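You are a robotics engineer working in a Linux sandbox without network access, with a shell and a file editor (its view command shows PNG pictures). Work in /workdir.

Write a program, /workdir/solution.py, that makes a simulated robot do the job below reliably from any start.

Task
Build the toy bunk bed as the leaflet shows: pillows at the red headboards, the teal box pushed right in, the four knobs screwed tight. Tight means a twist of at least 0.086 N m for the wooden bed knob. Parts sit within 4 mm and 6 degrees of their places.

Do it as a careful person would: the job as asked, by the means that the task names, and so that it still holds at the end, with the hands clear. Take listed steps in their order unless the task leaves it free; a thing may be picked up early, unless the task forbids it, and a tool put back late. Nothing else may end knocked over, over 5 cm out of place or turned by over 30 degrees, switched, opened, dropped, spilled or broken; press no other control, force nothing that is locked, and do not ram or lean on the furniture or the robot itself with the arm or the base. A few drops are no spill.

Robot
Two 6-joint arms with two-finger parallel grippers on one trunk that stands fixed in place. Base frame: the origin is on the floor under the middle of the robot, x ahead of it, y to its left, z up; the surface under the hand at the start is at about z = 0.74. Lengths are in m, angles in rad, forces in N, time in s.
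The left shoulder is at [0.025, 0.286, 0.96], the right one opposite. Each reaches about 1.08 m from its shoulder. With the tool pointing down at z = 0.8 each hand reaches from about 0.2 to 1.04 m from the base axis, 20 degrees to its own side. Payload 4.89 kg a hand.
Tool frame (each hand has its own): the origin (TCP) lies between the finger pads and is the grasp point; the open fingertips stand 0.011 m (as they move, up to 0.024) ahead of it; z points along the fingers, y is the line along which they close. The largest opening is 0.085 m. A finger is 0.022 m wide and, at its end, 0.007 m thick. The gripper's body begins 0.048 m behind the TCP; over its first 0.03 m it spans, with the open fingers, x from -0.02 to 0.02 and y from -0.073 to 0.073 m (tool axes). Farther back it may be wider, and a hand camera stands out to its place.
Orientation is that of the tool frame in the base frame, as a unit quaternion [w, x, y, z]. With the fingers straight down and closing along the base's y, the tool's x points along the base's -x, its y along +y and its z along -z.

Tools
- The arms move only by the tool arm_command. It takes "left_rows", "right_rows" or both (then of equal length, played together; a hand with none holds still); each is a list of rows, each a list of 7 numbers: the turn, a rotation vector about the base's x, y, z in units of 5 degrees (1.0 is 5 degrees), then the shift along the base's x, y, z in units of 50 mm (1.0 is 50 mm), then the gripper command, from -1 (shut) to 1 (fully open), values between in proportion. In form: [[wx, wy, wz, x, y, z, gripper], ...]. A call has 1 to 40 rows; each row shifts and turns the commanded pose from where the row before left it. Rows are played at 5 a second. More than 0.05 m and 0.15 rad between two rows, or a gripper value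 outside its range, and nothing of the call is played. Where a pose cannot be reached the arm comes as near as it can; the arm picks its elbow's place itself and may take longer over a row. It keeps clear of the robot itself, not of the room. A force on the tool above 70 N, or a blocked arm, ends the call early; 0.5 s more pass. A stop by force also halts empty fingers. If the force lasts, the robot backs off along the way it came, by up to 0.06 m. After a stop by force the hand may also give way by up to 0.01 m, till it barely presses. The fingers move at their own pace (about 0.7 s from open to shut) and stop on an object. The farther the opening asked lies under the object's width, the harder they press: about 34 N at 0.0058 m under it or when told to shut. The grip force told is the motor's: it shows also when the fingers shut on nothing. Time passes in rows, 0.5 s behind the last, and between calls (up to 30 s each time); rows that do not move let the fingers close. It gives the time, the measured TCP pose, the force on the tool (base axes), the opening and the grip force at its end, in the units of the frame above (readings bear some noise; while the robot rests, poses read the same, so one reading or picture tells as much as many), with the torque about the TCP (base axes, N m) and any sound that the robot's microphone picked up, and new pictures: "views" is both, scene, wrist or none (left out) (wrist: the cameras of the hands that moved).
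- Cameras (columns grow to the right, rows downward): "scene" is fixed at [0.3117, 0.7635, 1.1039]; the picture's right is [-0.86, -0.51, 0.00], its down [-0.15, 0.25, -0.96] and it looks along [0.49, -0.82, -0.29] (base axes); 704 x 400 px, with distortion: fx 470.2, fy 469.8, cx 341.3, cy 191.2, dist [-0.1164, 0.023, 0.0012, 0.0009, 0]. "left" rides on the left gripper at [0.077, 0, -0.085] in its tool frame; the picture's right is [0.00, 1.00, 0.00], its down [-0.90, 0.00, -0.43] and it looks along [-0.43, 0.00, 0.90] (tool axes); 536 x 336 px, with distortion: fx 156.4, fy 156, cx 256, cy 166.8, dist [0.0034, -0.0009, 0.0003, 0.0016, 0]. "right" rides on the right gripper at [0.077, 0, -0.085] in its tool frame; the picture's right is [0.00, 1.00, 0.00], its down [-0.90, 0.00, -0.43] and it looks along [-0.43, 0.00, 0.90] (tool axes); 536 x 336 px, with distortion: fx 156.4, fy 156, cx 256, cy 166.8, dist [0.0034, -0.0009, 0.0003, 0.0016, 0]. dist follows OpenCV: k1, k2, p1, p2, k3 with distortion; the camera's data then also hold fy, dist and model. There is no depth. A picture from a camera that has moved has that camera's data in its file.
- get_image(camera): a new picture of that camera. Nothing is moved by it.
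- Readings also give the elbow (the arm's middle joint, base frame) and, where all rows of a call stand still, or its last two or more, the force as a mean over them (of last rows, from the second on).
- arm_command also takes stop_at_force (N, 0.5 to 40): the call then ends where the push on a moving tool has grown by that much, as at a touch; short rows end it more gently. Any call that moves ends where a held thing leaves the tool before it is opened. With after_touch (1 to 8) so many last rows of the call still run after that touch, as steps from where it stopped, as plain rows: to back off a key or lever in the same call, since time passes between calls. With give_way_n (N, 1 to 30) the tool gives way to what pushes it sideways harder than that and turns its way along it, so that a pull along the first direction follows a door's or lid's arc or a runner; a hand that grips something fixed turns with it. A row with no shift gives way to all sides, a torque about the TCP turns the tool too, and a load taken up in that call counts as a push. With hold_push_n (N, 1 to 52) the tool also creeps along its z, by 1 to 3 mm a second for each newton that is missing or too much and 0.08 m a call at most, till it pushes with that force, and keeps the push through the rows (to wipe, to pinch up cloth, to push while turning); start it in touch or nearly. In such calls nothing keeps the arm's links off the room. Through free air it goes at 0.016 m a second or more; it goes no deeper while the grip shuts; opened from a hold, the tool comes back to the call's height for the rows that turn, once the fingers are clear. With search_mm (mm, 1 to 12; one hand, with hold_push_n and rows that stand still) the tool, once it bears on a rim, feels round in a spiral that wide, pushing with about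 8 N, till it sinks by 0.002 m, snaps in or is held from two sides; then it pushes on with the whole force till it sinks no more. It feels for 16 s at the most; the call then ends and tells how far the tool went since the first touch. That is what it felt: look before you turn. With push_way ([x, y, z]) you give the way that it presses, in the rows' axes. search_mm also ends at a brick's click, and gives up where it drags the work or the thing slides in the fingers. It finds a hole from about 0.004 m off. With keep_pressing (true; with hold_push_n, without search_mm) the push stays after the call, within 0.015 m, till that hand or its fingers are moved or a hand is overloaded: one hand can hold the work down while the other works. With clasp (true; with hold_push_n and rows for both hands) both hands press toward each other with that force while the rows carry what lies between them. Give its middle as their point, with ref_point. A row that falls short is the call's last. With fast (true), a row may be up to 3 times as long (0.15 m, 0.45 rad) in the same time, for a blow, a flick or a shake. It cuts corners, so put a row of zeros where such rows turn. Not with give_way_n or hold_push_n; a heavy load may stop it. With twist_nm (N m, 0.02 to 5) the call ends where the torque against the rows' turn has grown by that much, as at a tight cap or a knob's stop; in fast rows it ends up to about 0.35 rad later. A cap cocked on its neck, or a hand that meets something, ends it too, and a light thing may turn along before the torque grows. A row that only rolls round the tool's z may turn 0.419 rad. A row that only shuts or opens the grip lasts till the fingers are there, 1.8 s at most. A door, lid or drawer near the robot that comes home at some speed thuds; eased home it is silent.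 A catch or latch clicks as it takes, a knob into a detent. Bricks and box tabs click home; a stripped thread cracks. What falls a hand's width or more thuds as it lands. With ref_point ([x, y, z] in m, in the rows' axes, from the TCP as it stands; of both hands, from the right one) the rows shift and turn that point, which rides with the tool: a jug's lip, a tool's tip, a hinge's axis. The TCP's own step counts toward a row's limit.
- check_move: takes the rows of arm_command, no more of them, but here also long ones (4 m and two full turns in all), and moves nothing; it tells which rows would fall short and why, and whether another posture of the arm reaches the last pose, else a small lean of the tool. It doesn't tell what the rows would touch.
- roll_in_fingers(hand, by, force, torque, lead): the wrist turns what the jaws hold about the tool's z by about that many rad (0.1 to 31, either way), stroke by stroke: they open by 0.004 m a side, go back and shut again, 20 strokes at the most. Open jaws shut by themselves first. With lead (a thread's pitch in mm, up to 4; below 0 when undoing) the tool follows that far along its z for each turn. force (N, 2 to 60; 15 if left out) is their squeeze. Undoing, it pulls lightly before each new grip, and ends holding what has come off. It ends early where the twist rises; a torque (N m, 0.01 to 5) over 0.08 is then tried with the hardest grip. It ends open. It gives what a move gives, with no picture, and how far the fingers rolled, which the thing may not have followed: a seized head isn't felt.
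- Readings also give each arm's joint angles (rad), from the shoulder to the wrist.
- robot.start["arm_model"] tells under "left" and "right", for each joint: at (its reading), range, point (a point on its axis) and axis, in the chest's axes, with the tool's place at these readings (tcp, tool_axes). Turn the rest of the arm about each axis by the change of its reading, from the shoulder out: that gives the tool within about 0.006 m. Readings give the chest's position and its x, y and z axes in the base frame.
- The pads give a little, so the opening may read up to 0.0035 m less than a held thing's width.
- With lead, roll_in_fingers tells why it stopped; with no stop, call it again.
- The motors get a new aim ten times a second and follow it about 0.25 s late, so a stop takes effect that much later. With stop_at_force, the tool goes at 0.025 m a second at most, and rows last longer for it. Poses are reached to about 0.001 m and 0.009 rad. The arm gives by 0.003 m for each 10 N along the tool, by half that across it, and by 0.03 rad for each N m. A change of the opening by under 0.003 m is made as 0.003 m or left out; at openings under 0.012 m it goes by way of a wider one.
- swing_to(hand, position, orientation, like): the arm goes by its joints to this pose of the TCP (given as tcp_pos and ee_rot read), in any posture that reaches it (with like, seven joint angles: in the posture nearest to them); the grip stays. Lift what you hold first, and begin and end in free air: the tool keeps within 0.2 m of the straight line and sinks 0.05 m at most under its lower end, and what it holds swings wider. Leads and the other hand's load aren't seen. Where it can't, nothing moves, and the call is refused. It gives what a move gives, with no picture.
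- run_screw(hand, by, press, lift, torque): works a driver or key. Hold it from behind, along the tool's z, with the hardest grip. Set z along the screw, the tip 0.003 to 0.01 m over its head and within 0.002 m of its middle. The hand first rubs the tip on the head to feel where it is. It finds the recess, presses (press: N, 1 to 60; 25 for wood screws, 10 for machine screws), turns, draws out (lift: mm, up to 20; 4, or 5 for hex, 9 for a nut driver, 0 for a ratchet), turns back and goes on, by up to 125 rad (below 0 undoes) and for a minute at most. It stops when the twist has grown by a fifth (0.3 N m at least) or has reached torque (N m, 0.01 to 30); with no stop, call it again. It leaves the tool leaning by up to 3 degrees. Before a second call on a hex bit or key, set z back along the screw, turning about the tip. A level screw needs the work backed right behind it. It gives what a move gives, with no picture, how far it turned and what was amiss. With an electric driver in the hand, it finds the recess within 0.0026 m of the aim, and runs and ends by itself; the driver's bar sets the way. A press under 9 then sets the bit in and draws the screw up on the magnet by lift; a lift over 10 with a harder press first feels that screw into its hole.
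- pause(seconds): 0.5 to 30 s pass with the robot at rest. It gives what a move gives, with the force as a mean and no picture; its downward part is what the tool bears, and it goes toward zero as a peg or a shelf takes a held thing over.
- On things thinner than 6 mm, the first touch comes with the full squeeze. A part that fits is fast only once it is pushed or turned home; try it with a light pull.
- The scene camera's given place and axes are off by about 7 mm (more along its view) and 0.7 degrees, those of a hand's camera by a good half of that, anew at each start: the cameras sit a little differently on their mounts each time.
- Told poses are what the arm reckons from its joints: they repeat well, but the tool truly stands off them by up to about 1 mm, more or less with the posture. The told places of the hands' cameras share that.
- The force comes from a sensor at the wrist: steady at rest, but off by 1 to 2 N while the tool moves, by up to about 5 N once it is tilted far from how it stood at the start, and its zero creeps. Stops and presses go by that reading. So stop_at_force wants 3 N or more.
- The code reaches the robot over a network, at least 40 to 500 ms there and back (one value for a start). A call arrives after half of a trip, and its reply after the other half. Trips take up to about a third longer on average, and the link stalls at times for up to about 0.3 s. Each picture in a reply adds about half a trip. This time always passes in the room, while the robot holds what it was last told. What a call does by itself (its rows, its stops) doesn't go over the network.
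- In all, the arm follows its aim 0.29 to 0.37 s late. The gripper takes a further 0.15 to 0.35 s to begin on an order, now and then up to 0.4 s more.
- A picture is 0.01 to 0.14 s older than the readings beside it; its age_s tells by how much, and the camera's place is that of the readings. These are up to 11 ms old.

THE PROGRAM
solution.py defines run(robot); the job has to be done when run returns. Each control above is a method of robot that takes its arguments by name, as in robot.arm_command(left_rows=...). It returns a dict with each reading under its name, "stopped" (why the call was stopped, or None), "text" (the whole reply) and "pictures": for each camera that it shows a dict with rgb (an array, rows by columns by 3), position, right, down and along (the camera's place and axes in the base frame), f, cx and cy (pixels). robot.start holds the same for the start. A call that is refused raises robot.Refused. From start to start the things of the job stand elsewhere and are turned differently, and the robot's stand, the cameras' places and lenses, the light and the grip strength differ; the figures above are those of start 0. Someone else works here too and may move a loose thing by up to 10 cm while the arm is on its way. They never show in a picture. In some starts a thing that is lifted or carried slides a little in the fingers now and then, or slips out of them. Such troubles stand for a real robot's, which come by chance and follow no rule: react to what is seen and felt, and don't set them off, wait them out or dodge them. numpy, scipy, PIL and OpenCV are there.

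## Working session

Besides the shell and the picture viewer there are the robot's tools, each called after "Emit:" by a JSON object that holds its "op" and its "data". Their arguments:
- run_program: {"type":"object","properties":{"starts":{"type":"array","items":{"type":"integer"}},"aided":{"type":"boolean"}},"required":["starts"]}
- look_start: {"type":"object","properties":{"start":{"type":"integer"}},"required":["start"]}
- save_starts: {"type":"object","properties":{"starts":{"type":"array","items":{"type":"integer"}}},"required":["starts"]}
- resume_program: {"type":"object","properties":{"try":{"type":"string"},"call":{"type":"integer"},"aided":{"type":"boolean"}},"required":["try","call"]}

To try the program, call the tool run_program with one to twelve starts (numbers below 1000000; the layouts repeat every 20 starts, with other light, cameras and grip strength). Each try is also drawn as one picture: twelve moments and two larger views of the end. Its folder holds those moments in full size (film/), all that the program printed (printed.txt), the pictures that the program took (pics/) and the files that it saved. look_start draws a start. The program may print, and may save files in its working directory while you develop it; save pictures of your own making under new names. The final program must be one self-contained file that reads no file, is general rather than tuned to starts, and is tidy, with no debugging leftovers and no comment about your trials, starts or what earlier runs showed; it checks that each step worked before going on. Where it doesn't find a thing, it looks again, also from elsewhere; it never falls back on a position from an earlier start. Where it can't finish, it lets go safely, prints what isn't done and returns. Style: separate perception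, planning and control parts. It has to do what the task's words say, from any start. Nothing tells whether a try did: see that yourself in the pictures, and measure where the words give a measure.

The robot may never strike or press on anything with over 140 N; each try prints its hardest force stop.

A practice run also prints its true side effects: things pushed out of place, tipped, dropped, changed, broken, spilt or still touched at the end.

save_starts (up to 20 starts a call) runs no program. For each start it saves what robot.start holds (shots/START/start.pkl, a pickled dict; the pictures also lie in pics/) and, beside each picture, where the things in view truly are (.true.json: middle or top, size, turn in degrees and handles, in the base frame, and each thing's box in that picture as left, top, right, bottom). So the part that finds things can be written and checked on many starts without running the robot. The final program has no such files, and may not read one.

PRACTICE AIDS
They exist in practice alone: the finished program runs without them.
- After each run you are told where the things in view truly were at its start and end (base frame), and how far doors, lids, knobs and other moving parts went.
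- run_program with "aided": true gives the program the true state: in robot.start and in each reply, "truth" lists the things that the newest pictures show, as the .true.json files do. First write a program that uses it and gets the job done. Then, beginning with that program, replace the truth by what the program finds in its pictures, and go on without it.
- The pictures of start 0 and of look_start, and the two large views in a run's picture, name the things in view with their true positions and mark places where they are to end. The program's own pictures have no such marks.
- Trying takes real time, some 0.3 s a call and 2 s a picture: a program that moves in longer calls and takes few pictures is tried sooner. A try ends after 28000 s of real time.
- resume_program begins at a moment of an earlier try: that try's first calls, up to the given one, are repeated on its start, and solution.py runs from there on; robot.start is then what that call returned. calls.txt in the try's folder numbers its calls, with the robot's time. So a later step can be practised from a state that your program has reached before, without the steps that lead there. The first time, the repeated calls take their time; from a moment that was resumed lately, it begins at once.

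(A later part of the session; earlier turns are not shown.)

```bash
cd /workdir && ls -la . src dev runs && wc -l src/*.py && cat src/00_head.py src/10_geometry.py
```

```text
.:
total 40
drwxr-xr-x  9 agent agent 4096 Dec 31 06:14 .
drwxr-xr-x 22 root  root  4096 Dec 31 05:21 ..
drwxr-xr-x  3 agent agent 4096 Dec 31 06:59 dev
drwxr-xr-x  2 agent agent 4096 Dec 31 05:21 pics
drwxr-xr-x 29 agent agent 4096 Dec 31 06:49 runs
drwxr-xr-x 22 agent agent 4096 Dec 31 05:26 shots
-rw-r--r--  1 agent agent 1069 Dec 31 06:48 solution.py
drwxr-xr-x  2 agent agent 4096 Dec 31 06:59 src
drwxr-xr-x  3 agent agent 4096 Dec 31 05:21 start0
drwxr-xr-x  2 agent agent 4096 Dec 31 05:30 v

dev:
total 11164
drwxr-xr-x 3 agent agent     4096 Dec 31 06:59 .
drwxr-xr-x 9 agent agent     4096 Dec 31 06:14 ..
drwxr-xr-x 2 agent agent     4096 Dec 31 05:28 __pycache__
-rw-r--r-- 1 agent agent     2368 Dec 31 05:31 ba0.py
-rw-r--r-- 1 agent agent      442 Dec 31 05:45 cam9.pkl
-rw-r--r-- 1 agent agent      440 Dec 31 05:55 cam9b.pkl
-rw-r--r-- 1 agent agent 11298368 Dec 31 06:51 col.npy
-rw-r--r-- 1 agent agent     1430 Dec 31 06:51 col.py
-rw-r--r-- 1 agent agent     3013 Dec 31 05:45 dimlib.py
-rw-r--r-- 1 agent agent     1391 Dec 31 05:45 dims.py
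-rw-r--r-- 1 agent agent     1422 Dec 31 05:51 dims2.py
-rw-r--r-- 1 agent agent     1923 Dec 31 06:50 load.py
-rw-r--r-- 1 agent agent      440 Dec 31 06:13 logsheet.py
-rw-r--r-- 1 agent agent      921 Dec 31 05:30 mont.py
-rw-r--r-- 1 agent agent      762 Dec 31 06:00 posts9.pkl
-rw-r--r-- 1 agent agent    33440 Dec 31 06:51 ref.pkl
-rw-r--r-- 1 agent agent     2222 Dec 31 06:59 ref.py
-rw-r--r-- 1 agent agent     2473 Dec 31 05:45 shapes0.py
-rw-r--r-- 1 agent agent     1338 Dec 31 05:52 t1.py
-rw-r--r-- 1 agent agent      973 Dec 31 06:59 t2.py
-rw-r--r-- 1 agent agent    10003 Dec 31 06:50 views_old.py
-rw-r--r-- 1 agent agent     3701 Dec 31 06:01 xh.py
-rw-r--r-- 1 agent agent     2398 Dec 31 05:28 xl.py

runs:
total 116
drwxr-xr-x 29 agent agent 4096 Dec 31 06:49 .
drwxr-xr-x  9 agent agent 4096 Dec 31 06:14 ..
drwxr-xr-x  4 agent agent 4096 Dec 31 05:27 002_start0
drwxr-xr-x  4 agent agent 4096 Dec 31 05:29 003_start8
drwxr-xr-x  4 agent agent 4096 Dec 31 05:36 004_start8
drwxr-xr-x  4 agent agent 4096 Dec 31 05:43 005_start9
drwxr-xr-x  4 agent agent 4096 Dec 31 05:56 006_start9
drwxr-xr-x  4 agent agent 4096 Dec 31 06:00 007_start9
drwxr-xr-x  4 agent agent 4096 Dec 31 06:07 008_start9
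drwxr-xr-x  4 agent agent 4096 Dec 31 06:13 009_start9
drwxr-xr-x  4 agent agent 4096 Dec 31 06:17 010_start9
drwxr-xr-x  4 agent agent 4096 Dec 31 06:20 011_start9
drwxr-xr-x  4 agent agent 4096 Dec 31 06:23 012_start9
drwxr-xr-x  4 agent agent 4096 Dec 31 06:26 013_start9
drwxr-xr-x  4 agent agent 4096 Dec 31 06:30 014_start9
drwxr-xr-x  4 agent agent 4096 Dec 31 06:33 015_start9
drwxr-xr-x  4 agent agent 4096 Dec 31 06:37 016_start9
drwxr-xr-x  4 agent agent 4096 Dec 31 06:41 017_start9
drwxr-xr-x  4 agent agent 4096 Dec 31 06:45 018_start9
drwxr-xr-x  4 agent agent 4096 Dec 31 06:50 019_start20
drwxr-xr-x  4 agent agent 4096 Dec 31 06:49 019_start21
drwxr-xr-x  4 agent agent 4096 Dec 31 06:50 019_start22
drwxr-xr-x  4 agent agent 4096 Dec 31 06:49 019_start23
drwxr-xr-x  4 agent agent 4096 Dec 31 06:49 019_start24
drwxr-xr-x  4 agent agent 4096 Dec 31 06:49 019_start25
drwxr-xr-x  4 agent agent 4096 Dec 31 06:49 019_start26
drwxr-xr-x  4 agent agent 4096 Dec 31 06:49 019_start27
drwxr-xr-x  4 agent agent 4096 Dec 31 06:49 019_start28
drwxr-xr-x  4 agent agent 4096 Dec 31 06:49 019_start29

src:
total 76
drwxr-xr-x 2 agent agent  4096 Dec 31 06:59 .
drwxr-xr-x 9 agent agent  4096 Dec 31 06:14 ..
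-rw-r--r-- 1 agent agent   389 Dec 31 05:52 00_head.py
-rw-r--r-- 1 agent agent  8799 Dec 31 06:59 10_geometry.py
-rw-r--r-- 1 agent agent  5058 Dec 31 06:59 20_shapes.py
-rw-r--r-- 1 agent agent  4148 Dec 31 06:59 25_kit.py
-rw-r--r-- 1 agent agent 14814 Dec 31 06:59 30_views.py
-rw-r--r-- 1 agent agent 11185 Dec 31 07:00 40_scene.py
-rw-r--r-- 1 agent agent  4467 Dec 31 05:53 50_arm.py
   12 src/00_head.py
  207 src/10_geometry.py
   99 src/20_shapes.py
   89 src/25_kit.py
  287 src/30_views.py
  209 src/40_scene.py
   83 src/50_arm.py
  986 total
"""Builds the toy bunk bed of the leaflet with two arms and their hand cameras."""

from dataclasses import dataclass, field
from functools import cached_property, lru_cache
from itertools import permutations, product
from typing import Callable

import cv2
import numpy as np
from numpy.linalg import norm
from scipy.spatial import ConvexHull
from scipy.spatial.transform import Rotation
# ======================================================================================
# Geometry
# ======================================================================================

MM = 0.001
X, Y, Z = np.eye(3)


def frame(position=(0, 0, 0), rotation=None):
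    """A 4 x 4 rigid transform."""
    pose = np.eye(4)
    pose[:3, 3] = position
    if rotation is not None:
        pose[:3, :3] = rotation
    return pose


def spin(rotvec):
    return frame(rotation=cv2.Rodrigues(np.asarray(rotvec, float))[0])


def turn(axis, degrees):
    return spin(np.asarray(axis, float) * np.radians(degrees))


def shift(x=0.0, y=0.0, z=0.0):
    """A translation given in millimetres."""
    return frame(np.array([x, y, z]) * MM)


def inverse(pose):
    return frame(-pose[:3, :3].T @ pose[:3, 3], pose[:3, :3].T)


def transform(pose, points):
    return np.asarray(points) @ pose[:3, :3].T + pose[:3, 3]


def moved(pose, offset):
    """The pose shifted along the axes of the frame it is given in."""
    return frame(offset) @ pose


def raised(pose, height):
    return moved(pose, height * Z)


def rotvec_between(first, second):
    return Rotation.from_matrix(second[:3, :3] @ first[:3, :3].T).as_rotvec()


def degrees_between(first, second):
    return float(np.degrees(norm(rotvec_between(first, second))))


def distance(first, second):
    return float(norm(first[:3, 3] - second[:3, 3]))


def yaw_of(pose):
    return float(np.degrees(np.arctan2(pose[1, 0], pose[0, 0])))


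def tilt_of(pose):
    return float(np.degrees(np.arccos(np.clip(pose[2, 2], -1, 1))))


def wrap(degrees):
    return (degrees + 180) % 360 - 180


def unit(vectors):
    return vectors / np.maximum(norm(vectors, axis=-1, keepdims=True), 1e-12)


class Solid:
    """A convex body of one paint: the hull of points given in millimetres."""

    def __init__(self, points, paint):
        self.points = np.asarray(points, float) * MM
        self.paint = paint
        hull = ConvexHull(self.points)
        self.planes = hull.equations[np.unique(hull.equations.round(5), axis=0, return_index=True)[1]]
        self.facets, self.facet_normals = hull.simplices, hull.equations[:, :3]
        facet, corner = np.nonzero(hull.neighbors > np.arange(len(hull.simplices))[:, None])
        normals = np.stack([self.facet_normals[facet], self.facet_normals[hull.neighbors[facet, corner]]], 1)
        ends = np.stack([hull.simplices[facet, (corner + 1) % 3], hull.simplices[facet, (corner + 2) % 3]], 1)
        bent = (normals[:, 0] * normals[:, 1]).sum(1) < 0.9999
        self.edges, self.edge_normals = ends[bent], normals[bent]
        self.low, self.high = self.points.min(0), self.points.max(0)
        self.middle = (self.low + self.high) / 2
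        self.radius = norm(self.points - self.middle, axis=1).max()

    def cast(self, origin, rays):
        """Where unit rays from one origin enter the body (inf for a miss) and the normal there."""
        depth, normal = np.full(len(rays), np.inf), np.zeros((len(rays), 3))
        to_middle = self.middle - origin
        near = np.flatnonzero(to_middle @ to_middle - (rays @ to_middle) ** 2 < self.radius ** 2)
        if len(near):
            slope = rays[near] @ self.planes[:, :3].T
            slope[np.abs(slope) < 1e-9] = 1e-9
            reach = -(self.planes[:, :3] @ origin + self.planes[:, 3]) / slope
            entries = np.where(slope < 0, reach, -np.inf)
            entry = entries.max(1)
            hit = (entry > 0) & (entry < np.where(slope > 0, reach, np.inf).min(1))
            depth[near[hit]] = entry[hit]
            normal[near[hit]] = self.planes[entries[hit].argmax(1), :3]
        return depth, normal


class Shape:
    """A rigid thing made of solids. Marks are flat outlines on upward faces, such as holes."""

    def __init__(self, solids, marks=()):
        self.solids, self.marks = list(solids), list(marks)
        bodies = self.solids + self.marks
        first = np.cumsum([0] + [len(body.points) for body in bodies])
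        self.points = np.vstack([body.points for body in bodies])
        self.edges = np.vstack([body.edges + start for body, start in zip(bodies, first)])
        self.edge_normals = np.vstack([body.edge_normals for body in bodies])
        self.on_mark = self.edges[:, 0] >= first[len(self.solids)]
        self.sharp = ((self.edge_normals[:, 0] * self.edge_normals[:, 1]).sum(1) < 0.6) & ~self.on_mark
        self.low, self.high = self.points.min(0), self.points.max(0)
        self.middle = (self.low + self.high) / 2
        self.radius = norm(self.points - self.middle, axis=1).max()
        self.corners = self.points[ConvexHull(self.points).vertices]

    def cast(self, origin, rays):
        """Depth, normal and paint (-1 for a miss) that unit rays from one origin meet first."""
        depth, normal = np.full(len(rays), np.inf), np.zeros((len(rays), 3))
        paint = np.full(len(rays), -1)
        for body in self.solids + self.marks:
            body_depth, body_normal = body.cast(origin, rays)
            nearer = body_depth < depth + (4 * MM if body in self.marks else 0)
            depth[nearer], normal[nearer], paint[nearer] = body_depth[nearer], body_normal[nearer], body.paint
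        return depth, normal, paint

    def gap(self, points):
        """A lower bound of each point's distance from the shape; negative inside."""
        return np.min([(points @ s.planes[:, :3].T + s.planes[:, 3]).max(1) for s in self.solids], axis=0)

    @cached_property
    def skin(self):
        """Points spread evenly over the outer surface, with their normals and paints."""
        random = np.random.default_rng(0)
        triangles = np.vstack([s.points[s.facets] for s in self.solids])
        normals = np.vstack([s.facet_normals for s in self.solids])
        paints = np.concatenate([np.full(len(s.facets), s.paint) for s in self.solids])
        areas = norm(np.cross(triangles[:, 1] - triangles[:, 0], triangles[:, 2] - triangles[:, 0]), axis=1) / 2
        count = int(np.clip(areas.sum() / (3 * MM) ** 2, 500, 4000))
        chosen = random.choice(len(areas), count, p=areas / areas.sum())
        points = (triangles[chosen] * random.dirichlet(np.ones(3), count)[:, :, None]).sum(1)
        outer = self.gap(points + 0.3 * MM * normals[chosen]) > 0
        return points[outer], normals[chosen][outer], paints[chosen][outer]

    def bottom(self, pose):
        return transform(pose, self.corners)[:, 2].min()

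    def top(self, pose):
        return transform(pose, self.corners)[:, 2].max()

    def settled(self, down):
        """The pose in which the shape rests on the plane z = 0 with about that side down, its middle over the origin."""
        planes = ConvexHull(self.corners).equations
        centre = self.skin[0].mean(0)
        feet = centre - planes[:, :3] * (planes[:, :3] @ centre + planes[:, 3])[:, None]
        steady = planes[(feet @ planes[:, :3].T + planes[:, 3]).max(1) < 1e-6, :3]
        rotation = Rotation.align_vectors([-Z], [steady[(steady @ down).argmax()]])[0].as_matrix()
        pose = frame(-rotation @ self.middle, rotation)
        return raised(pose, -self.bottom(pose))


def span(extent):
    """A pair of limits; a single number stands for plus and minus that much."""
    return (-extent, extent) if np.isscalar(extent) else tuple(sorted(extent))


def block(x, y, z, paint, rounding=0.0):
    """A box between the given limits, its edges optionally rounded."""
    corners = np.array(list(product(span(x), span(y), span(z))), float)
    if not rounding:
        return Solid(corners, paint)
    outward = np.sign(corners - corners.mean(0))
    octant = unit(np.array([(2, 0, 0), (0, 2, 0), (0, 0, 2), (1, 1, 1)] + list(permutations((0, 1, 1.732)))))
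    return Solid((corners[:, None] + outward[:, None] * rounding * (octant - 1)).reshape(-1, 3), paint)


def lathe(profile, paint, place=None, sides=16):
    """A convex body of revolution about z from (radius, height) pairs, set at a place."""
    angles = np.arange(sides) * 2 * np.pi / sides
    swell = 2 / (1 + np.cos(np.pi / sides))
    points = [(swell * r * np.cos(a), swell * r * np.sin(a), z) for r, z in profile for a in angles]
    return Solid(points if place is None else transform(place, np.array(points) * MM) / MM, paint)


def tenon(x, half, z, chamfer, paint):
    """An upright square pin with a chamfered lower end."""
    levels = [(half - chamfer, z[0]), (half, z[0] + chamfer), (half, z[1])]
    return Solid([(x + i * r, j * r, height) for r, height in levels for i, j in product((-1, 1), repeat=2)], paint)


def square_hole(x, y, z, half):
    return block((x - half, x + half), (y - half, y + half), (z, z + 0.02), DARK)


def round_hole(x, y, z, radius):
    return lathe([(radius, z), (radius, z + 0.02)], DARK, shift(x, y), sides=12)
```

```bash
cd /workdir && cat src/20_shapes.py src/25_kit.py
```

```text
# ======================================================================================
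# The shapes of the kit and of the hand, in millimetres
#
# Bunks and mattresses: x from head to foot, y from the front to the back, z up from the underside.
# ======================================================================================

TABLE, WHITE, WOOD, BOARD, RED, TEAL, GREEN, BLUE, YELLOW, DARK = range(10)

POST_HOLES = [(x, y) for y in (34, -34) for x in (-86, 86)]
LOWER_TOP, UPPER_TOP, RECESS_DEPTH = 43.3, 17.3, 5
POST_TENON, POST_SHOULDER, POST_LENGTH = 17.5, 101.5, 130
RAIL_PEG, LADDER_FOOT, STEP_TOP = 11, 16, 19.3
KNOB_BALL, KNOB_RADIUS = 28, 11


def tray(outer, inner, bottom, floor, top, paint):
    """A floor with four walls; outer and inner are half sizes."""
    return ([block(*outer, (bottom, floor), paint)]
            + [block(outer[0], (s * inner[1], s * outer[1]), (floor, top), paint) for s in (-1, 1)]
            + [block((s * inner[0], s * outer[0]), inner[1], (floor, top), paint) for s in (-1, 1)])


def bunk_frame(bottom, top, head_top, foot_top):
    return tray((95, 43), (76, 31), bottom, top - RECESS_DEPTH, top, WHITE) + [
        block((-90, -82), 20, (top - 2, head_top), RED, 2), block((82, 90), 20, (top - 2, foot_top), WOOD, 2)]


def lower_bunk_shape():
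    legs = [block((x - 9, x + 9), (y - 9, y + 9), (0, 22), WHITE) for x, y in POST_HOLES]
    guides = [block(x, 42.5, (0, 22), WHITE) for x in ((-75, -69.5), (-10.5, -5))]
    step = block((16, 76), (-60, -43), (0, STEP_TOP), WOOD)
    holes = [square_hole(x, y, LOWER_TOP, 5.3) for x, y in POST_HOLES]
    return Shape(bunk_frame(22, LOWER_TOP, 78, 59.5) + legs + guides + [step],
                 holes + [square_hole(x, -51, STEP_TOP, 4.5) for x in (26, 66)])


def upper_bunk_shape():
    holes = [round_hole(x, y, 16, 4.5) for x, y in POST_HOLES]
    holes += [round_hole(x, y, 16, 3.25) for x, y in ((-60, -37), (0, -37), (-56, 37), (56, 37))]
    return Shape(bunk_frame(0, UPPER_TOP, 33, 33), holes)


def mattress_shape(paint):
    return Shape([block(74.5, 29.5, (0, 15.5), paint, 2.5), block((-69, -40.5), 23, (13, 22.3), WHITE, 2.5)])


def post_shape():
    dowel = lathe([(3.8, POST_SHOULDER), (3.8, POST_LENGTH - 1.5), (2.6, POST_LENGTH)], WOOD)
    return Shape([tenon(0, 4.9, (0, POST_TENON), 1.5, WOOD), block(7.9, 7.9, (POST_TENON, POST_SHOULDER), WHITE), dowel])


def rail_shape(half_span):
    pegs = [lathe([(1.9, 0), (2.9, 1.2), (2.9, RAIL_PEG)], WOOD, shift(x), 12) for x in span(half_span)]
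    stiles = [block((x - 4, x + 4), 4, (RAIL_PEG, 47), GREEN) for x in span(half_span)]
    bars = [block(half_span - 4, 3.8, z, GREEN) for z in ((20.6, 26), (35, 46))]
    return Shape(pegs + stiles + bars)


def ladder_shape():
    rungs = [block(16, 3.2, (z - 2.8, z + 2.8), WOOD) for z in range(39, 160, 23)]
    return Shape([tenon(x, 3.9, (0, 166), 1.2, RED) for x in (-20, 20)] + rungs)


def knob_shape():
    ball = [(KNOB_RADIUS * np.sin(a), KNOB_BALL + KNOB_RADIUS * np.cos(a)) for a in np.radians(range(8, 150, 15))]
    return Shape([lathe([(7.9, 0), (7.9, 21)], WOOD), lathe(ball, WOOD, sides=20)])


def box_shape():
    handle = shift(0, -36, 9.8) @ turn(X, 90)
    return Shape(tray((27.9, 35.8), (24.8, 32.7), 0, 3, 18.5, TEAL)
                 + [lathe([(r, z[0]), (r, z[1])], WOOD, handle, 12) for r, z in ((2.8, (0, 6.2)), (4.8, (6.2, 9)))])


def finger_reach(opening):
    """How far the fingertips stand ahead of the TCP: they swing forward as they close."""
    return (np.sqrt(57.5 ** 2 - (opening / MM / 2 - 5.7) ** 2) - 33) * MM


@lru_cache(maxsize=None)
def gripper_shape(opening_mm):
    """The hand in its tool frame; the two pads come first."""
    h, tip = opening_mm / 2, finger_reach(opening_mm * MM) / MM
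    elbow = (np.interp(h, (0, 17.5, 42.5), (55, 61, 62)), np.interp(h, (0, 17.5, 42.5), (-63, -72, -87)))

    def plates(half_width, outline):
        return [Solid([(x, s * y, z) for x in span(half_width) for y, z in outline], DARK) for s in (-1, 1)]

    pads = plates(11, [(h, tip), (h + 7.5, tip), (h + 7.5, tip - 38), (h, tip - 38)])
    backs = plates(8, [(h + 7, tip - 4), (h + 13, tip - 8), (h + 15, tip - 40), (h + 7, tip - 40)])
    knuckles = plates(14, [(h + 2, tip - 38), (h + 14, tip - 38), (h + 31, tip - 46), (elbow[0] + 7, elbow[1]),
                           (elbow[0] + 3, elbow[1] - 7), (30, -90), (h + 2, tip - 50)])
    links = plates(19.5, [(h + 2, tip - 40), (h + 13, tip - 40), (h + 14, tip - 48), (20, -83), (7, -80), (7, -72)])
    palm = plates(19.5, [(0, -52), (17, -52), (30, -60), (38, -76), (38, -100), (0, -100)])
    body = lathe([(24, -82), (39, -98), (39, -190)], DARK, sides=12)
    socket = block((-62, -36), 16, (-130, -88), DARK)
    camera = Solid([(x, y, z) for y in (-24, 24) for x, z in ((66, -90), (88, -80), (99, -102), (77, -113))], DARK)
    bracket = Solid([(x, y, z) for y in (-9, 9) for x, z in ((72, -98), (77, -110), (36, -135), (36, -118))], DARK)
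    return Shape(pads + backs + knuckles + links + palm + [body, socket, camera, bracket])
# ======================================================================================
# The kit and its leaflet
# ======================================================================================

@dataclass
class Pinch:
    """A place where the fingers can take a part, in millimetres."""
    point: tuple
    axis: np.ndarray        # the fingers close along it
    width: float
    bite: float             # how far the fingertips reach past the point


@dataclass(eq=False)
class Kind:
    name: str
    shape: Shape
    pinches: list           # the best comes first
    turns: int = 1          # it looks the same so many times in a turn about its z
    peg: float = 0.0        # how many millimetres of its foot stand in a hole

    @property
    def round(self):
        return self.turns > 4

    @cached_property
    def symmetries(self):
        return [turn(Z, 360 * k / self.turns) for k in range(self.turns)]

    @cached_property
    def rests(self):
        """The ways in which it can rest on a level surface, upright first."""
        sides = {1: (X, Y, -X, -Y), 2: (X, Y)}.get(self.turns, (X,))
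        return [self.shape.settled(down) for down in (-Z, *sides, Z)]


def rail_kind(name, half_span):
    ends = span(half_span - 16)
    pinches = [Pinch((x, 0, 40.5), Y, 8, 7.5) for x in (0, *ends)] + [Pinch((x, 0, 33.3), Z, 25.5, 6) for x in ends]
    if half_span < 35:
        pinches.append(Pinch((0, 0, 39), X, 2 * half_span + 8, 6))
    return Kind(name, rail_shape(half_span), pinches, turns=2, peg=RAIL_PEG)


def mattress_kind(name, paint):
    pinches = [Pinch((x, 0, 12), Y, 59, 3) for x in (0, 58, -58)]
    pinches += [Pinch((x, y, 7.75), Z, 15.5, 8) for x, y in ((0, -18), (0, 18), (58, 0))]
    return Kind(name, mattress_shape(paint), pinches)


LOWER_BUNK = Kind("lower bunk", lower_bunk_shape(), [
    Pinch((-86, 0, 62), X, 8, 12), Pinch((86, 0, 53), X, 8, 6.5), *(Pinch((x, y, 9), Y, 18, 8) for x, y in POST_HOLES)])
UPPER_BUNK = Kind("upper bunk", upper_bunk_shape(), [
    *(Pinch((x, 0, 26.5), X, 8, 6.5) for x in (-86, 86)), *(Pinch((0, y, 8.65), Z, 17.5, 7) for y in (-37, 37))])
BOX = Kind("teal box", box_shape(), [Pinch((0, y, 11), X, 56, 6) for y in (-20, 0, 20)])
BLUE_MATTRESS, YELLOW_MATTRESS = mattress_kind("blue mattress", BLUE), mattress_kind("yellow mattress", YELLOW)
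POST = Kind("post", post_shape(), [Pinch((0, 0, z), axis, 16, 10) for z in (92, 70) for axis in (X, Y)],
            turns=4, peg=POST_TENON)
KNOB = Kind("knob", knob_shape(), [Pinch((0, 0, KNOB_BALL), turn(Z, a)[:3, 1], 22, 8.5) for a in range(0, 180, 30)],
            turns=12)
LONG_RAIL, SHORT_RAIL = rail_kind("long rail", 56), rail_kind("short rail", 30)
LADDER = Kind("ladder", ladder_shape(), [Pinch((0, 0, 154), Y, 6.5, 6), Pinch((0, 0, 152), X, 48, 6),
                                         Pinch((0, 0, 115), X, 48, 6)], turns=2, peg=LADDER_FOOT)
RACK = Kind("drilled board", Shape([block(115, 145, (0, 23), BOARD)]), [], turns=2)
PLAIN_BOARD = Kind("plain board", Shape([block(109.5, 145, (0, 9), BOARD)]), [], turns=2)


@dataclass(eq=False)
class Step:
    """One part's place in the bed."""
    name: str
    kind: Kind
    base: Kind              # the part that takes it
    seat: np.ndarray        # its pose in that part's frame
    depth: float            # how many millimetres it goes in


CORNERS = ["back head", "back foot", "front head", "front foot"]
LEAFLET = [
    Step("teal box", BOX, LOWER_BUNK, shift(-40, -6.5), 0),
    Step("blue mattress", BLUE_MATTRESS, LOWER_BUNK, shift(z=38.3), 5.5),
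    *(Step(f"{corner} post", POST, LOWER_BUNK, shift(x, y, 26), 18) for corner, (x, y) in zip(CORNERS, POST_HOLES)),
    Step("upper bunk", UPPER_BUNK, LOWER_BUNK, shift(z=128), 28),
    *(Step(f"{corner} knob", KNOB, UPPER_BUNK, shift(x, y, 17.5), 10.5) for corner, (x, y) in zip(CORNERS, POST_HOLES)),
    Step("yellow mattress", YELLOW_MATTRESS, UPPER_BUNK, shift(z=12.3), 5.5),
    Step("long rail", LONG_RAIL, UPPER_BUNK, shift(0, 37, 6.7), 11),
    Step("short rail", SHORT_RAIL, UPPER_BUNK, shift(-30, -37, 6.7), 11),
    Step("ladder", LADDER, LOWER_BUNK, shift(46, -51, 4), 16),
]
```

```bash
cd /workdir && cat src/30_views.py
```

```text
# ======================================================================================
# Perception: pictures
# ======================================================================================

TABLE_HEIGHT = 0.74
CAMERA_MOUNT = frame((0.0768, 0, -0.0844)) @ turn(Y, -25.5) @ turn(Z, 90)

# Redness, blueness and brightness of each paint against the table (logarithms), and their spreads.
PAINT_LOOKS = {
    TABLE: ((0.0, 0.0, -0.1), (0.03, 0.03, 0.25)),
    WHITE: ((0.18, 0.02, 0.25), (0.035, 0.035, 0.33)),
    WOOD: ((0.355, -0.19, -0.05), (0.04, 0.046, 0.3)),
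    BOARD: ((0.265, -0.118, 0.2), (0.03, 0.03, 0.25)),
    RED: ((0.88, 0.02, -0.4), (0.16, 0.07, 0.3)),
    TEAL: ((-0.57, 0.18, -0.45), (0.22, 0.06, 0.3)),
    GREEN: ((-0.26, -0.33, -0.3), (0.09, 0.07, 0.28)),
    BLUE: ((-0.11, 0.37, -0.15), (0.055, 0.05, 0.3)),
    YELLOW: ((0.34, -0.52, -0.05), (0.035, 0.11, 0.25)),
    DARK: ((0.16, 0.19, -1.15), (0.08, 0.09, 0.35)),
}


class Camera:
    """What is learnt about one hand camera: how it really sits on its mount, and how it shows the table."""

    def __init__(self):
        self.correction = np.eye(4)
        self.table_colour = np.array([125.0, 148.0, 122.0])


class View:
    """One picture with the means to project into it."""

    def __init__(self, picture, camera, blockers=()):
        axes = Rotation.from_matrix(np.column_stack([picture[k] for k in ("right", "down", "along")]))
        self.told = frame(picture["position"], axes.as_matrix())
        self.tool = self.told @ inverse(CAMERA_MOUNT)
        self.camera, self.blockers = camera, list(blockers)
        self.rgb = np.asarray(picture["rgb"], np.float32)
        self.focal = np.array([picture["f"], picture.get("fy", picture["f"])])
        self.centre = np.array([picture["cx"], picture["cy"]])
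        self.distortion = np.asarray(picture.get("dist", np.zeros(5)), float)
        self.size = np.array(self.rgb.shape[1::-1])
        self.table_colour = camera.table_colour = self.measure_table_colour()

    @property
    def pose(self):
        return self.told @ self.camera.correction

    def pixels(self, points):
        """The pixels of points given in the camera's frame."""
        flat = np.clip(points[..., :2] / np.maximum(points[..., 2:], 1e-4), -2.5, 2.5)
        x, y = flat[..., 0], flat[..., 1]
        k1, k2, p1, p2, k3 = self.distortion
        r2 = x * x + y * y
        radial = 1 + r2 * (k1 + r2 * (k2 + r2 * k3))
        bent = np.stack([x * radial + 2 * p1 * x * y + p2 * (r2 + 2 * x * x),
                         y * radial + 2 * p2 * x * y + p1 * (r2 + 2 * y * y)], -1)
        return bent * self.focal + self.centre

    def project(self, points):
        return self.pixels(transform(inverse(self.pose), points))

    def rays(self, pixels):
        """Unit rays through pixels, in the camera's frame."""
        flat = ((np.asarray(pixels, float) - self.centre) / self.focal).reshape(-1, 1, 2)
        flat = cv2.undistortPoints(flat, np.eye(3), self.distortion).reshape(-1, 2)
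        return unit(np.column_stack([flat, np.ones(len(flat))]))

    def on_plane(self, pixels, height):
        """Where the rays through pixels meet the level plane at a height."""
        rays, origin = self.rays(pixels) @ self.pose[:3, :3].T, self.pose[:3, 3]
        return origin + rays * (height - origin[2]) / np.minimum(rays[:, 2:], -1e-3)

    def shows(self, points, border=3):
        points = transform(inverse(self.pose), points)
        pixels = self.pixels(points)
        return ((pixels > border) & (pixels < self.size - 1 - border)).all(-1) & (points[..., 2] > 0.02)

    def hidden(self, points, others=()):
        """Which base frame points lie behind a hand or behind other (shape, pose) pairs."""
        hidden = np.zeros(len(points), bool)
        for shape, pose in [*self.blockers, *others]:
            origin = transform(inverse(pose), self.pose[:3, 3])
            offsets = transform(inverse(pose), points) - origin
            to_middle, rays = shape.middle - origin, unit(offsets)
            if (to_middle @ to_middle - (rays @ to_middle) ** 2 < shape.radius ** 2).any():
                hidden |= shape.cast(origin, rays)[0] < norm(offsets, axis=1) - 1.5 * MM
        return hidden

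    def measure_table_colour(self):
        pixels = np.mgrid[0:self.size[0]:6, 0:self.size[1]:6].reshape(2, -1).T
        colours = self.rgb[pixels[:, 1], pixels[:, 0]]
        shares = colours[:, ::2] / (colours[:, 1:2] + 1)
        near = norm(self.on_plane(pixels, TABLE_HEIGHT) - self.pose[:3, 3], axis=1) < 0.6
        green = near & (colours[:, 1] > 60) & ((shares > 0.66) & (shares < 0.93)).all(1)
        return np.median(colours[green], axis=0) if green.sum() > 150 else self.camera.table_colour

    @cached_property
    def paints(self):
        """For each paint, a picture of how likely each pixel is to show it."""
        red, green, blue = np.log(cv2.GaussianBlur(self.rgb, (3, 3), 0.6) / self.table_colour + 0.1, dtype="f4").T
        brightness = (red + green + blue) / 3
        looks = (red - green, blue - green - 0.15 * brightness, brightness)
        odds = np.empty((len(PAINT_LOOKS), *self.rgb.shape[:2]), np.float32)
        for paint, (means, spreads) in PAINT_LOOKS.items():
            misfit = sum(((look - mean) / spread) ** 2 for look, mean, spread in zip(looks, means, spreads))
            odds[paint] = (1 + misfit.T / 8) ** -5.5 / np.prod(spreads)
        return odds / (odds.sum(0) + np.float32(0.1))

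    def fill(self, image, points, value):
        """Paints the silhouette of a convex body with these corners."""
        points = transform(inverse(self.pose), points)
        points = points[points[:, 2] > 0.01]
        if len(points) > 2:
            fill_hull(image, self.pixels(points), value)


def fill_hull(image, pixels, value):
    cv2.fillConvexPoly(image, cv2.convexHull(np.round(pixels * 16).astype(np.int32)), float(value), shift=4)


def sample(image, pixels):
    """Bilinear samples of an image at an array of pixels."""
    grid = np.asarray(pixels, np.float32).reshape(len(pixels), -1, 2)
    values = cv2.remap(image, grid, None, cv2.INTER_LINEAR, borderMode=cv2.BORDER_REPLICATE)
    return values.reshape(pixels.shape[:-1] + image.shape[2:])


@dataclass
class Outline:
    """Short pieces of the edges of a shape, in its own frame."""
    points: np.ndarray      # middles
    halves: np.ndarray      # half of each piece
    paints: np.ndarray      # the paints on either side; -1 is the background

    def where(self, keep):
        return Outline(self.points[keep], self.halves[keep], self.paints[keep])

    def drawn(self, pose, view):
        """The pieces in a picture: middles, halves and unit normals."""
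        to_camera = inverse(view.pose) @ pose
        pixels = view.pixels(transform(to_camera, self.points))
        along = view.pixels(transform(to_camera, self.points + self.halves)) - pixels
        return pixels, along, unit(along[:, ::-1] * (1, -1))


def outline(shape, pose, view, others=(), spacing=3.0):
    """The edges that a view should show of a shape at a pose, in pieces a few pixels long."""
    to_camera = inverse(view.pose) @ pose
    eye = inverse(to_camera)[:3, 3]
    ends = shape.points[shape.edges]
    facing = (shape.edge_normals * (eye - ends.mean(1))[:, None]).sum(2) > 0
    edges = np.flatnonzero((facing[:, 0] != facing[:, 1]) | (shape.sharp & facing.all(1)))
    lengths = norm(np.diff(view.pixels(transform(to_camera, ends[edges])), axis=1)[:, 0], axis=1)
    counts = np.where(lengths > 0.6, np.clip(np.round(lengths / spacing), 1, 40), 0).astype(int)
    edge, count = np.repeat(edges, counts), np.repeat(counts, counts)[:, None]
    share = ((np.arange(len(edge)) - np.repeat(np.cumsum(counts) - counts, counts))[:, None] + 0.5) / count
    direction = ends[edge, 1] - ends[edge, 0]
    pieces = Outline(ends[edge, 0] + direction * share, direction / (2 * count), np.zeros((len(edge), 2), int))
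    in_picture = view.shows(transform(pose, pieces.points))
    pieces, edge = pieces.where(in_picture), edge[in_picture]
    ranges = norm(pieces.points - eye, axis=1)
    in_front = shape.cast(eye, unit(pieces.points - eye))[0] > ranges - np.where(shape.on_mark[edge], 4, 0.4) * MM
    pieces, ranges = pieces.where(in_front), ranges[in_front]
    if not len(ranges):
        return pieces
    pixels, _, across = pieces.drawn(pose, view)
    rays = view.rays(np.vstack([pixels + step * across for step in (-0.15, 0.15, -2.3, 2.3)]))
    _, normals, paints = shape.cast(eye, rays @ to_camera[:3, :3])
    normals, paints = normals.reshape(4, -1, 3), paints.reshape(4, -1)
    beside = rays.reshape(4, -1, 3)[2:] * (ranges[:, None] - 5 * MM)
    covered = view.hidden(transform(view.pose, beside.reshape(-1, 3)), others).reshape(2, -1).any(0)
    broad_faces = (paints == paints[0]).all(0) & ((normals[:2] * normals[2:]).sum(2) > 0.6).all(0)
    crease = broad_faces & ((normals[0] * normals[1]).sum(1) < 0.6)
    pieces.paints = paints[:2].T
    return pieces.where(((paints[0] != paints[1]) | crease) & ~covered)


def match_edges(view, drawn, reach):
    """For each drawn piece, how far along its normal the picture's edge lies, and how distinct it is."""
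    pixels, along, across = (value[:, None, None] for value in drawn)
    offsets = np.arange(-reach - 1, reach + 1.01, 0.5)
    grid = pixels + offsets[:, None, None] * across + np.array([-0.67, 0, 0.67])[:, None] * along
    colours = sample(view.rgb, grid).mean(2)
    steps = colours[:, 3:-1] - colours[:, 1:-3] + 0.5 * (colours[:, 4:] - colours[:, :-4])
    offsets, strength = offsets[2:-2], norm(steps, axis=2) / 2
    inner = strength[:, 1:-1]
    peaks = (inner >= strength[:, :-2]) & (inner > strength[:, 2:])
    merit = peaks * np.sqrt(inner) * np.exp(-0.5 * (offsets[1:-1] / (0.7 * reach)) ** 2)
    rows, best = np.arange(len(merit)), merit.argmax(1) + 1
    before, peak, after = (strength[rows, best + k] for k in (-1, 0, 1))
    found = offsets[best] + 0.25 * (after - before) / np.maximum(2 * peak - before - after, 1e-6)
    weight = (merit.max(1) > 0) * peak ** 2 / (peak ** 2 + 10.0 ** 2)
    return np.where(weight > 0, found, 0), weight


class Freedom:
    """A small shift and turn that is to be fitted; beforehand it is nothing, give or take these spreads."""

    def __init__(self, mm, degrees):
        self.spread = np.concatenate([np.broadcast_to(mm, 3) * MM, np.radians(np.broadcast_to(degrees, 3))])
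        self.amounts = np.zeros(6)      # in spreads

    @property
    def motion(self):
        twist = self.amounts * self.spread
        return frame(twist[:3]) @ spin(twist[3:])

    def about(self, anchor):
        """The motion in the base frame, if it is meant in the anchor's frame."""
        return anchor @ self.motion @ inverse(anchor)


@dataclass
class Sighting:
    """A shape in a view, with the (freedom, anchor) pairs that may move it there."""
    shape: Shape
    expected: np.ndarray
    view: View
    others: list
    freedoms: list

    @property
    def pose(self):
        pose = self.expected
        for freedom, anchor in self.freedoms:
            pose = freedom.about(anchor) @ pose
        return pose

    def equations(self, pieces, reach, columns):
        """How each freedom moves each piece across itself, how far it has to go, and its weight."""
        pose = self.pose
        points = transform(pose, pieces.points)
        pixels, along, across = drawn = pieces.drawn(pose, self.view)
        miss, weight = match_edges(self.view, drawn, reach)
        pull = ((self.view.project(points + 1e-5 * np.eye(3)[:, None]) - pixels) * across).sum(2).T / 1e-5
        slopes = np.zeros((len(points), len(columns), 6))
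        for freedom, anchor in self.freedoms:
            axes, lever = anchor[:3, :3], np.cross(points - anchor[:3, 3], pull)
            slopes[:, columns[freedom]] = np.hstack([pull @ axes, lever @ axes]) * freedom.spread
        return slopes.reshape(len(points), -1), miss, weight * np.minimum(norm(along, axis=1) / 1.5, 1)


def fit(sightings, *rounds):
    """Sets the freedoms so that the shapes' edges lie on the pictures'. A round lists reaches in pixels."""
    freedoms = list(dict.fromkeys(freedom for seen in sightings for freedom, _ in seen.freedoms))
    columns = {freedom: index for index, freedom in enumerate(freedoms)}
    for reaches in rounds or ((4, 3, 2), (1.5, 1.5)):
        outlines = [(seen, outline(seen.shape, seen.pose, seen.view, seen.others)) for seen in sightings]
        for reach in reaches:
            rows = [seen.equations(pieces, reach, columns) for seen, pieces in outlines if len(pieces.points) > 2]
            if not rows:
                return
            slopes, misses, weights = (np.concatenate(column) for column in zip(*rows))
            so_far = np.concatenate([freedom.amounts for freedom in freedoms])
            step = np.zeros(len(so_far))
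            for tolerance in reach * np.array([1, 0.6, 0.4, 0.3, 0.25, 0.25]):
                weighted = slopes.T * (weights / (1 + ((misses - slopes @ step) / tolerance) ** 2))
                step = np.linalg.solve(weighted @ slopes + np.eye(len(step)), weighted @ misses - so_far)
            for freedom, change in zip(freedoms, step.reshape(-1, 6)):
                freedom.amounts += change


def likeness(shape, pose, views, others=()):
    """From 0 to 1, how well the views show the shape at that pose, by its edges and by its paints."""
    points, normals, paints = (values[:400] for values in shape.skin)
    edges, colours = np.array([0.0, 2.0]), np.zeros((2, len(PAINT_LOOKS)))
    for view in views:
        pieces = outline(shape, pose, view, others)
        pieces = pieces.where(pieces.paints[:, 0] != pieces.paints[:, 1])
        if len(pieces.points) < 3:
            continue
        drawn = pieces.drawn(pose, view)
        miss, weight = match_edges(view, drawn, 2.5)
        lengths = np.minimum(norm(drawn[1], axis=1), 3)
        edges += (lengths * np.sqrt(weight) * np.exp(-0.5 * (miss / 0.7) ** 2)).sum(), lengths.sum()
        eye, spots = transform(inverse(pose), view.pose[:3, 3]), transform(pose, points)
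        rays = unit(points - eye)
        in_front = shape.cast(eye, rays)[0] > norm(points - eye, axis=1) - 0.5 * MM
        area = np.maximum(-(normals * rays).sum(1), 0) * (in_front & view.shows(spots) & ~view.hidden(spots, others))
        column, row = np.clip(np.round(view.project(spots)), 0, view.size - 1).astype(int).T
        for total, values in zip(colours, (area * np.sqrt(view.paints[paints, row, column]), area)):
            np.add.at(total, paints, values)
    importance = np.sqrt(colours[1])
    likeness.parts = edges[0] / edges[1], (colours[0] / np.maximum(importance, 1e-9)).sum() / (importance.sum() + 1e-9)
    return float(np.prod(likeness.parts))
```

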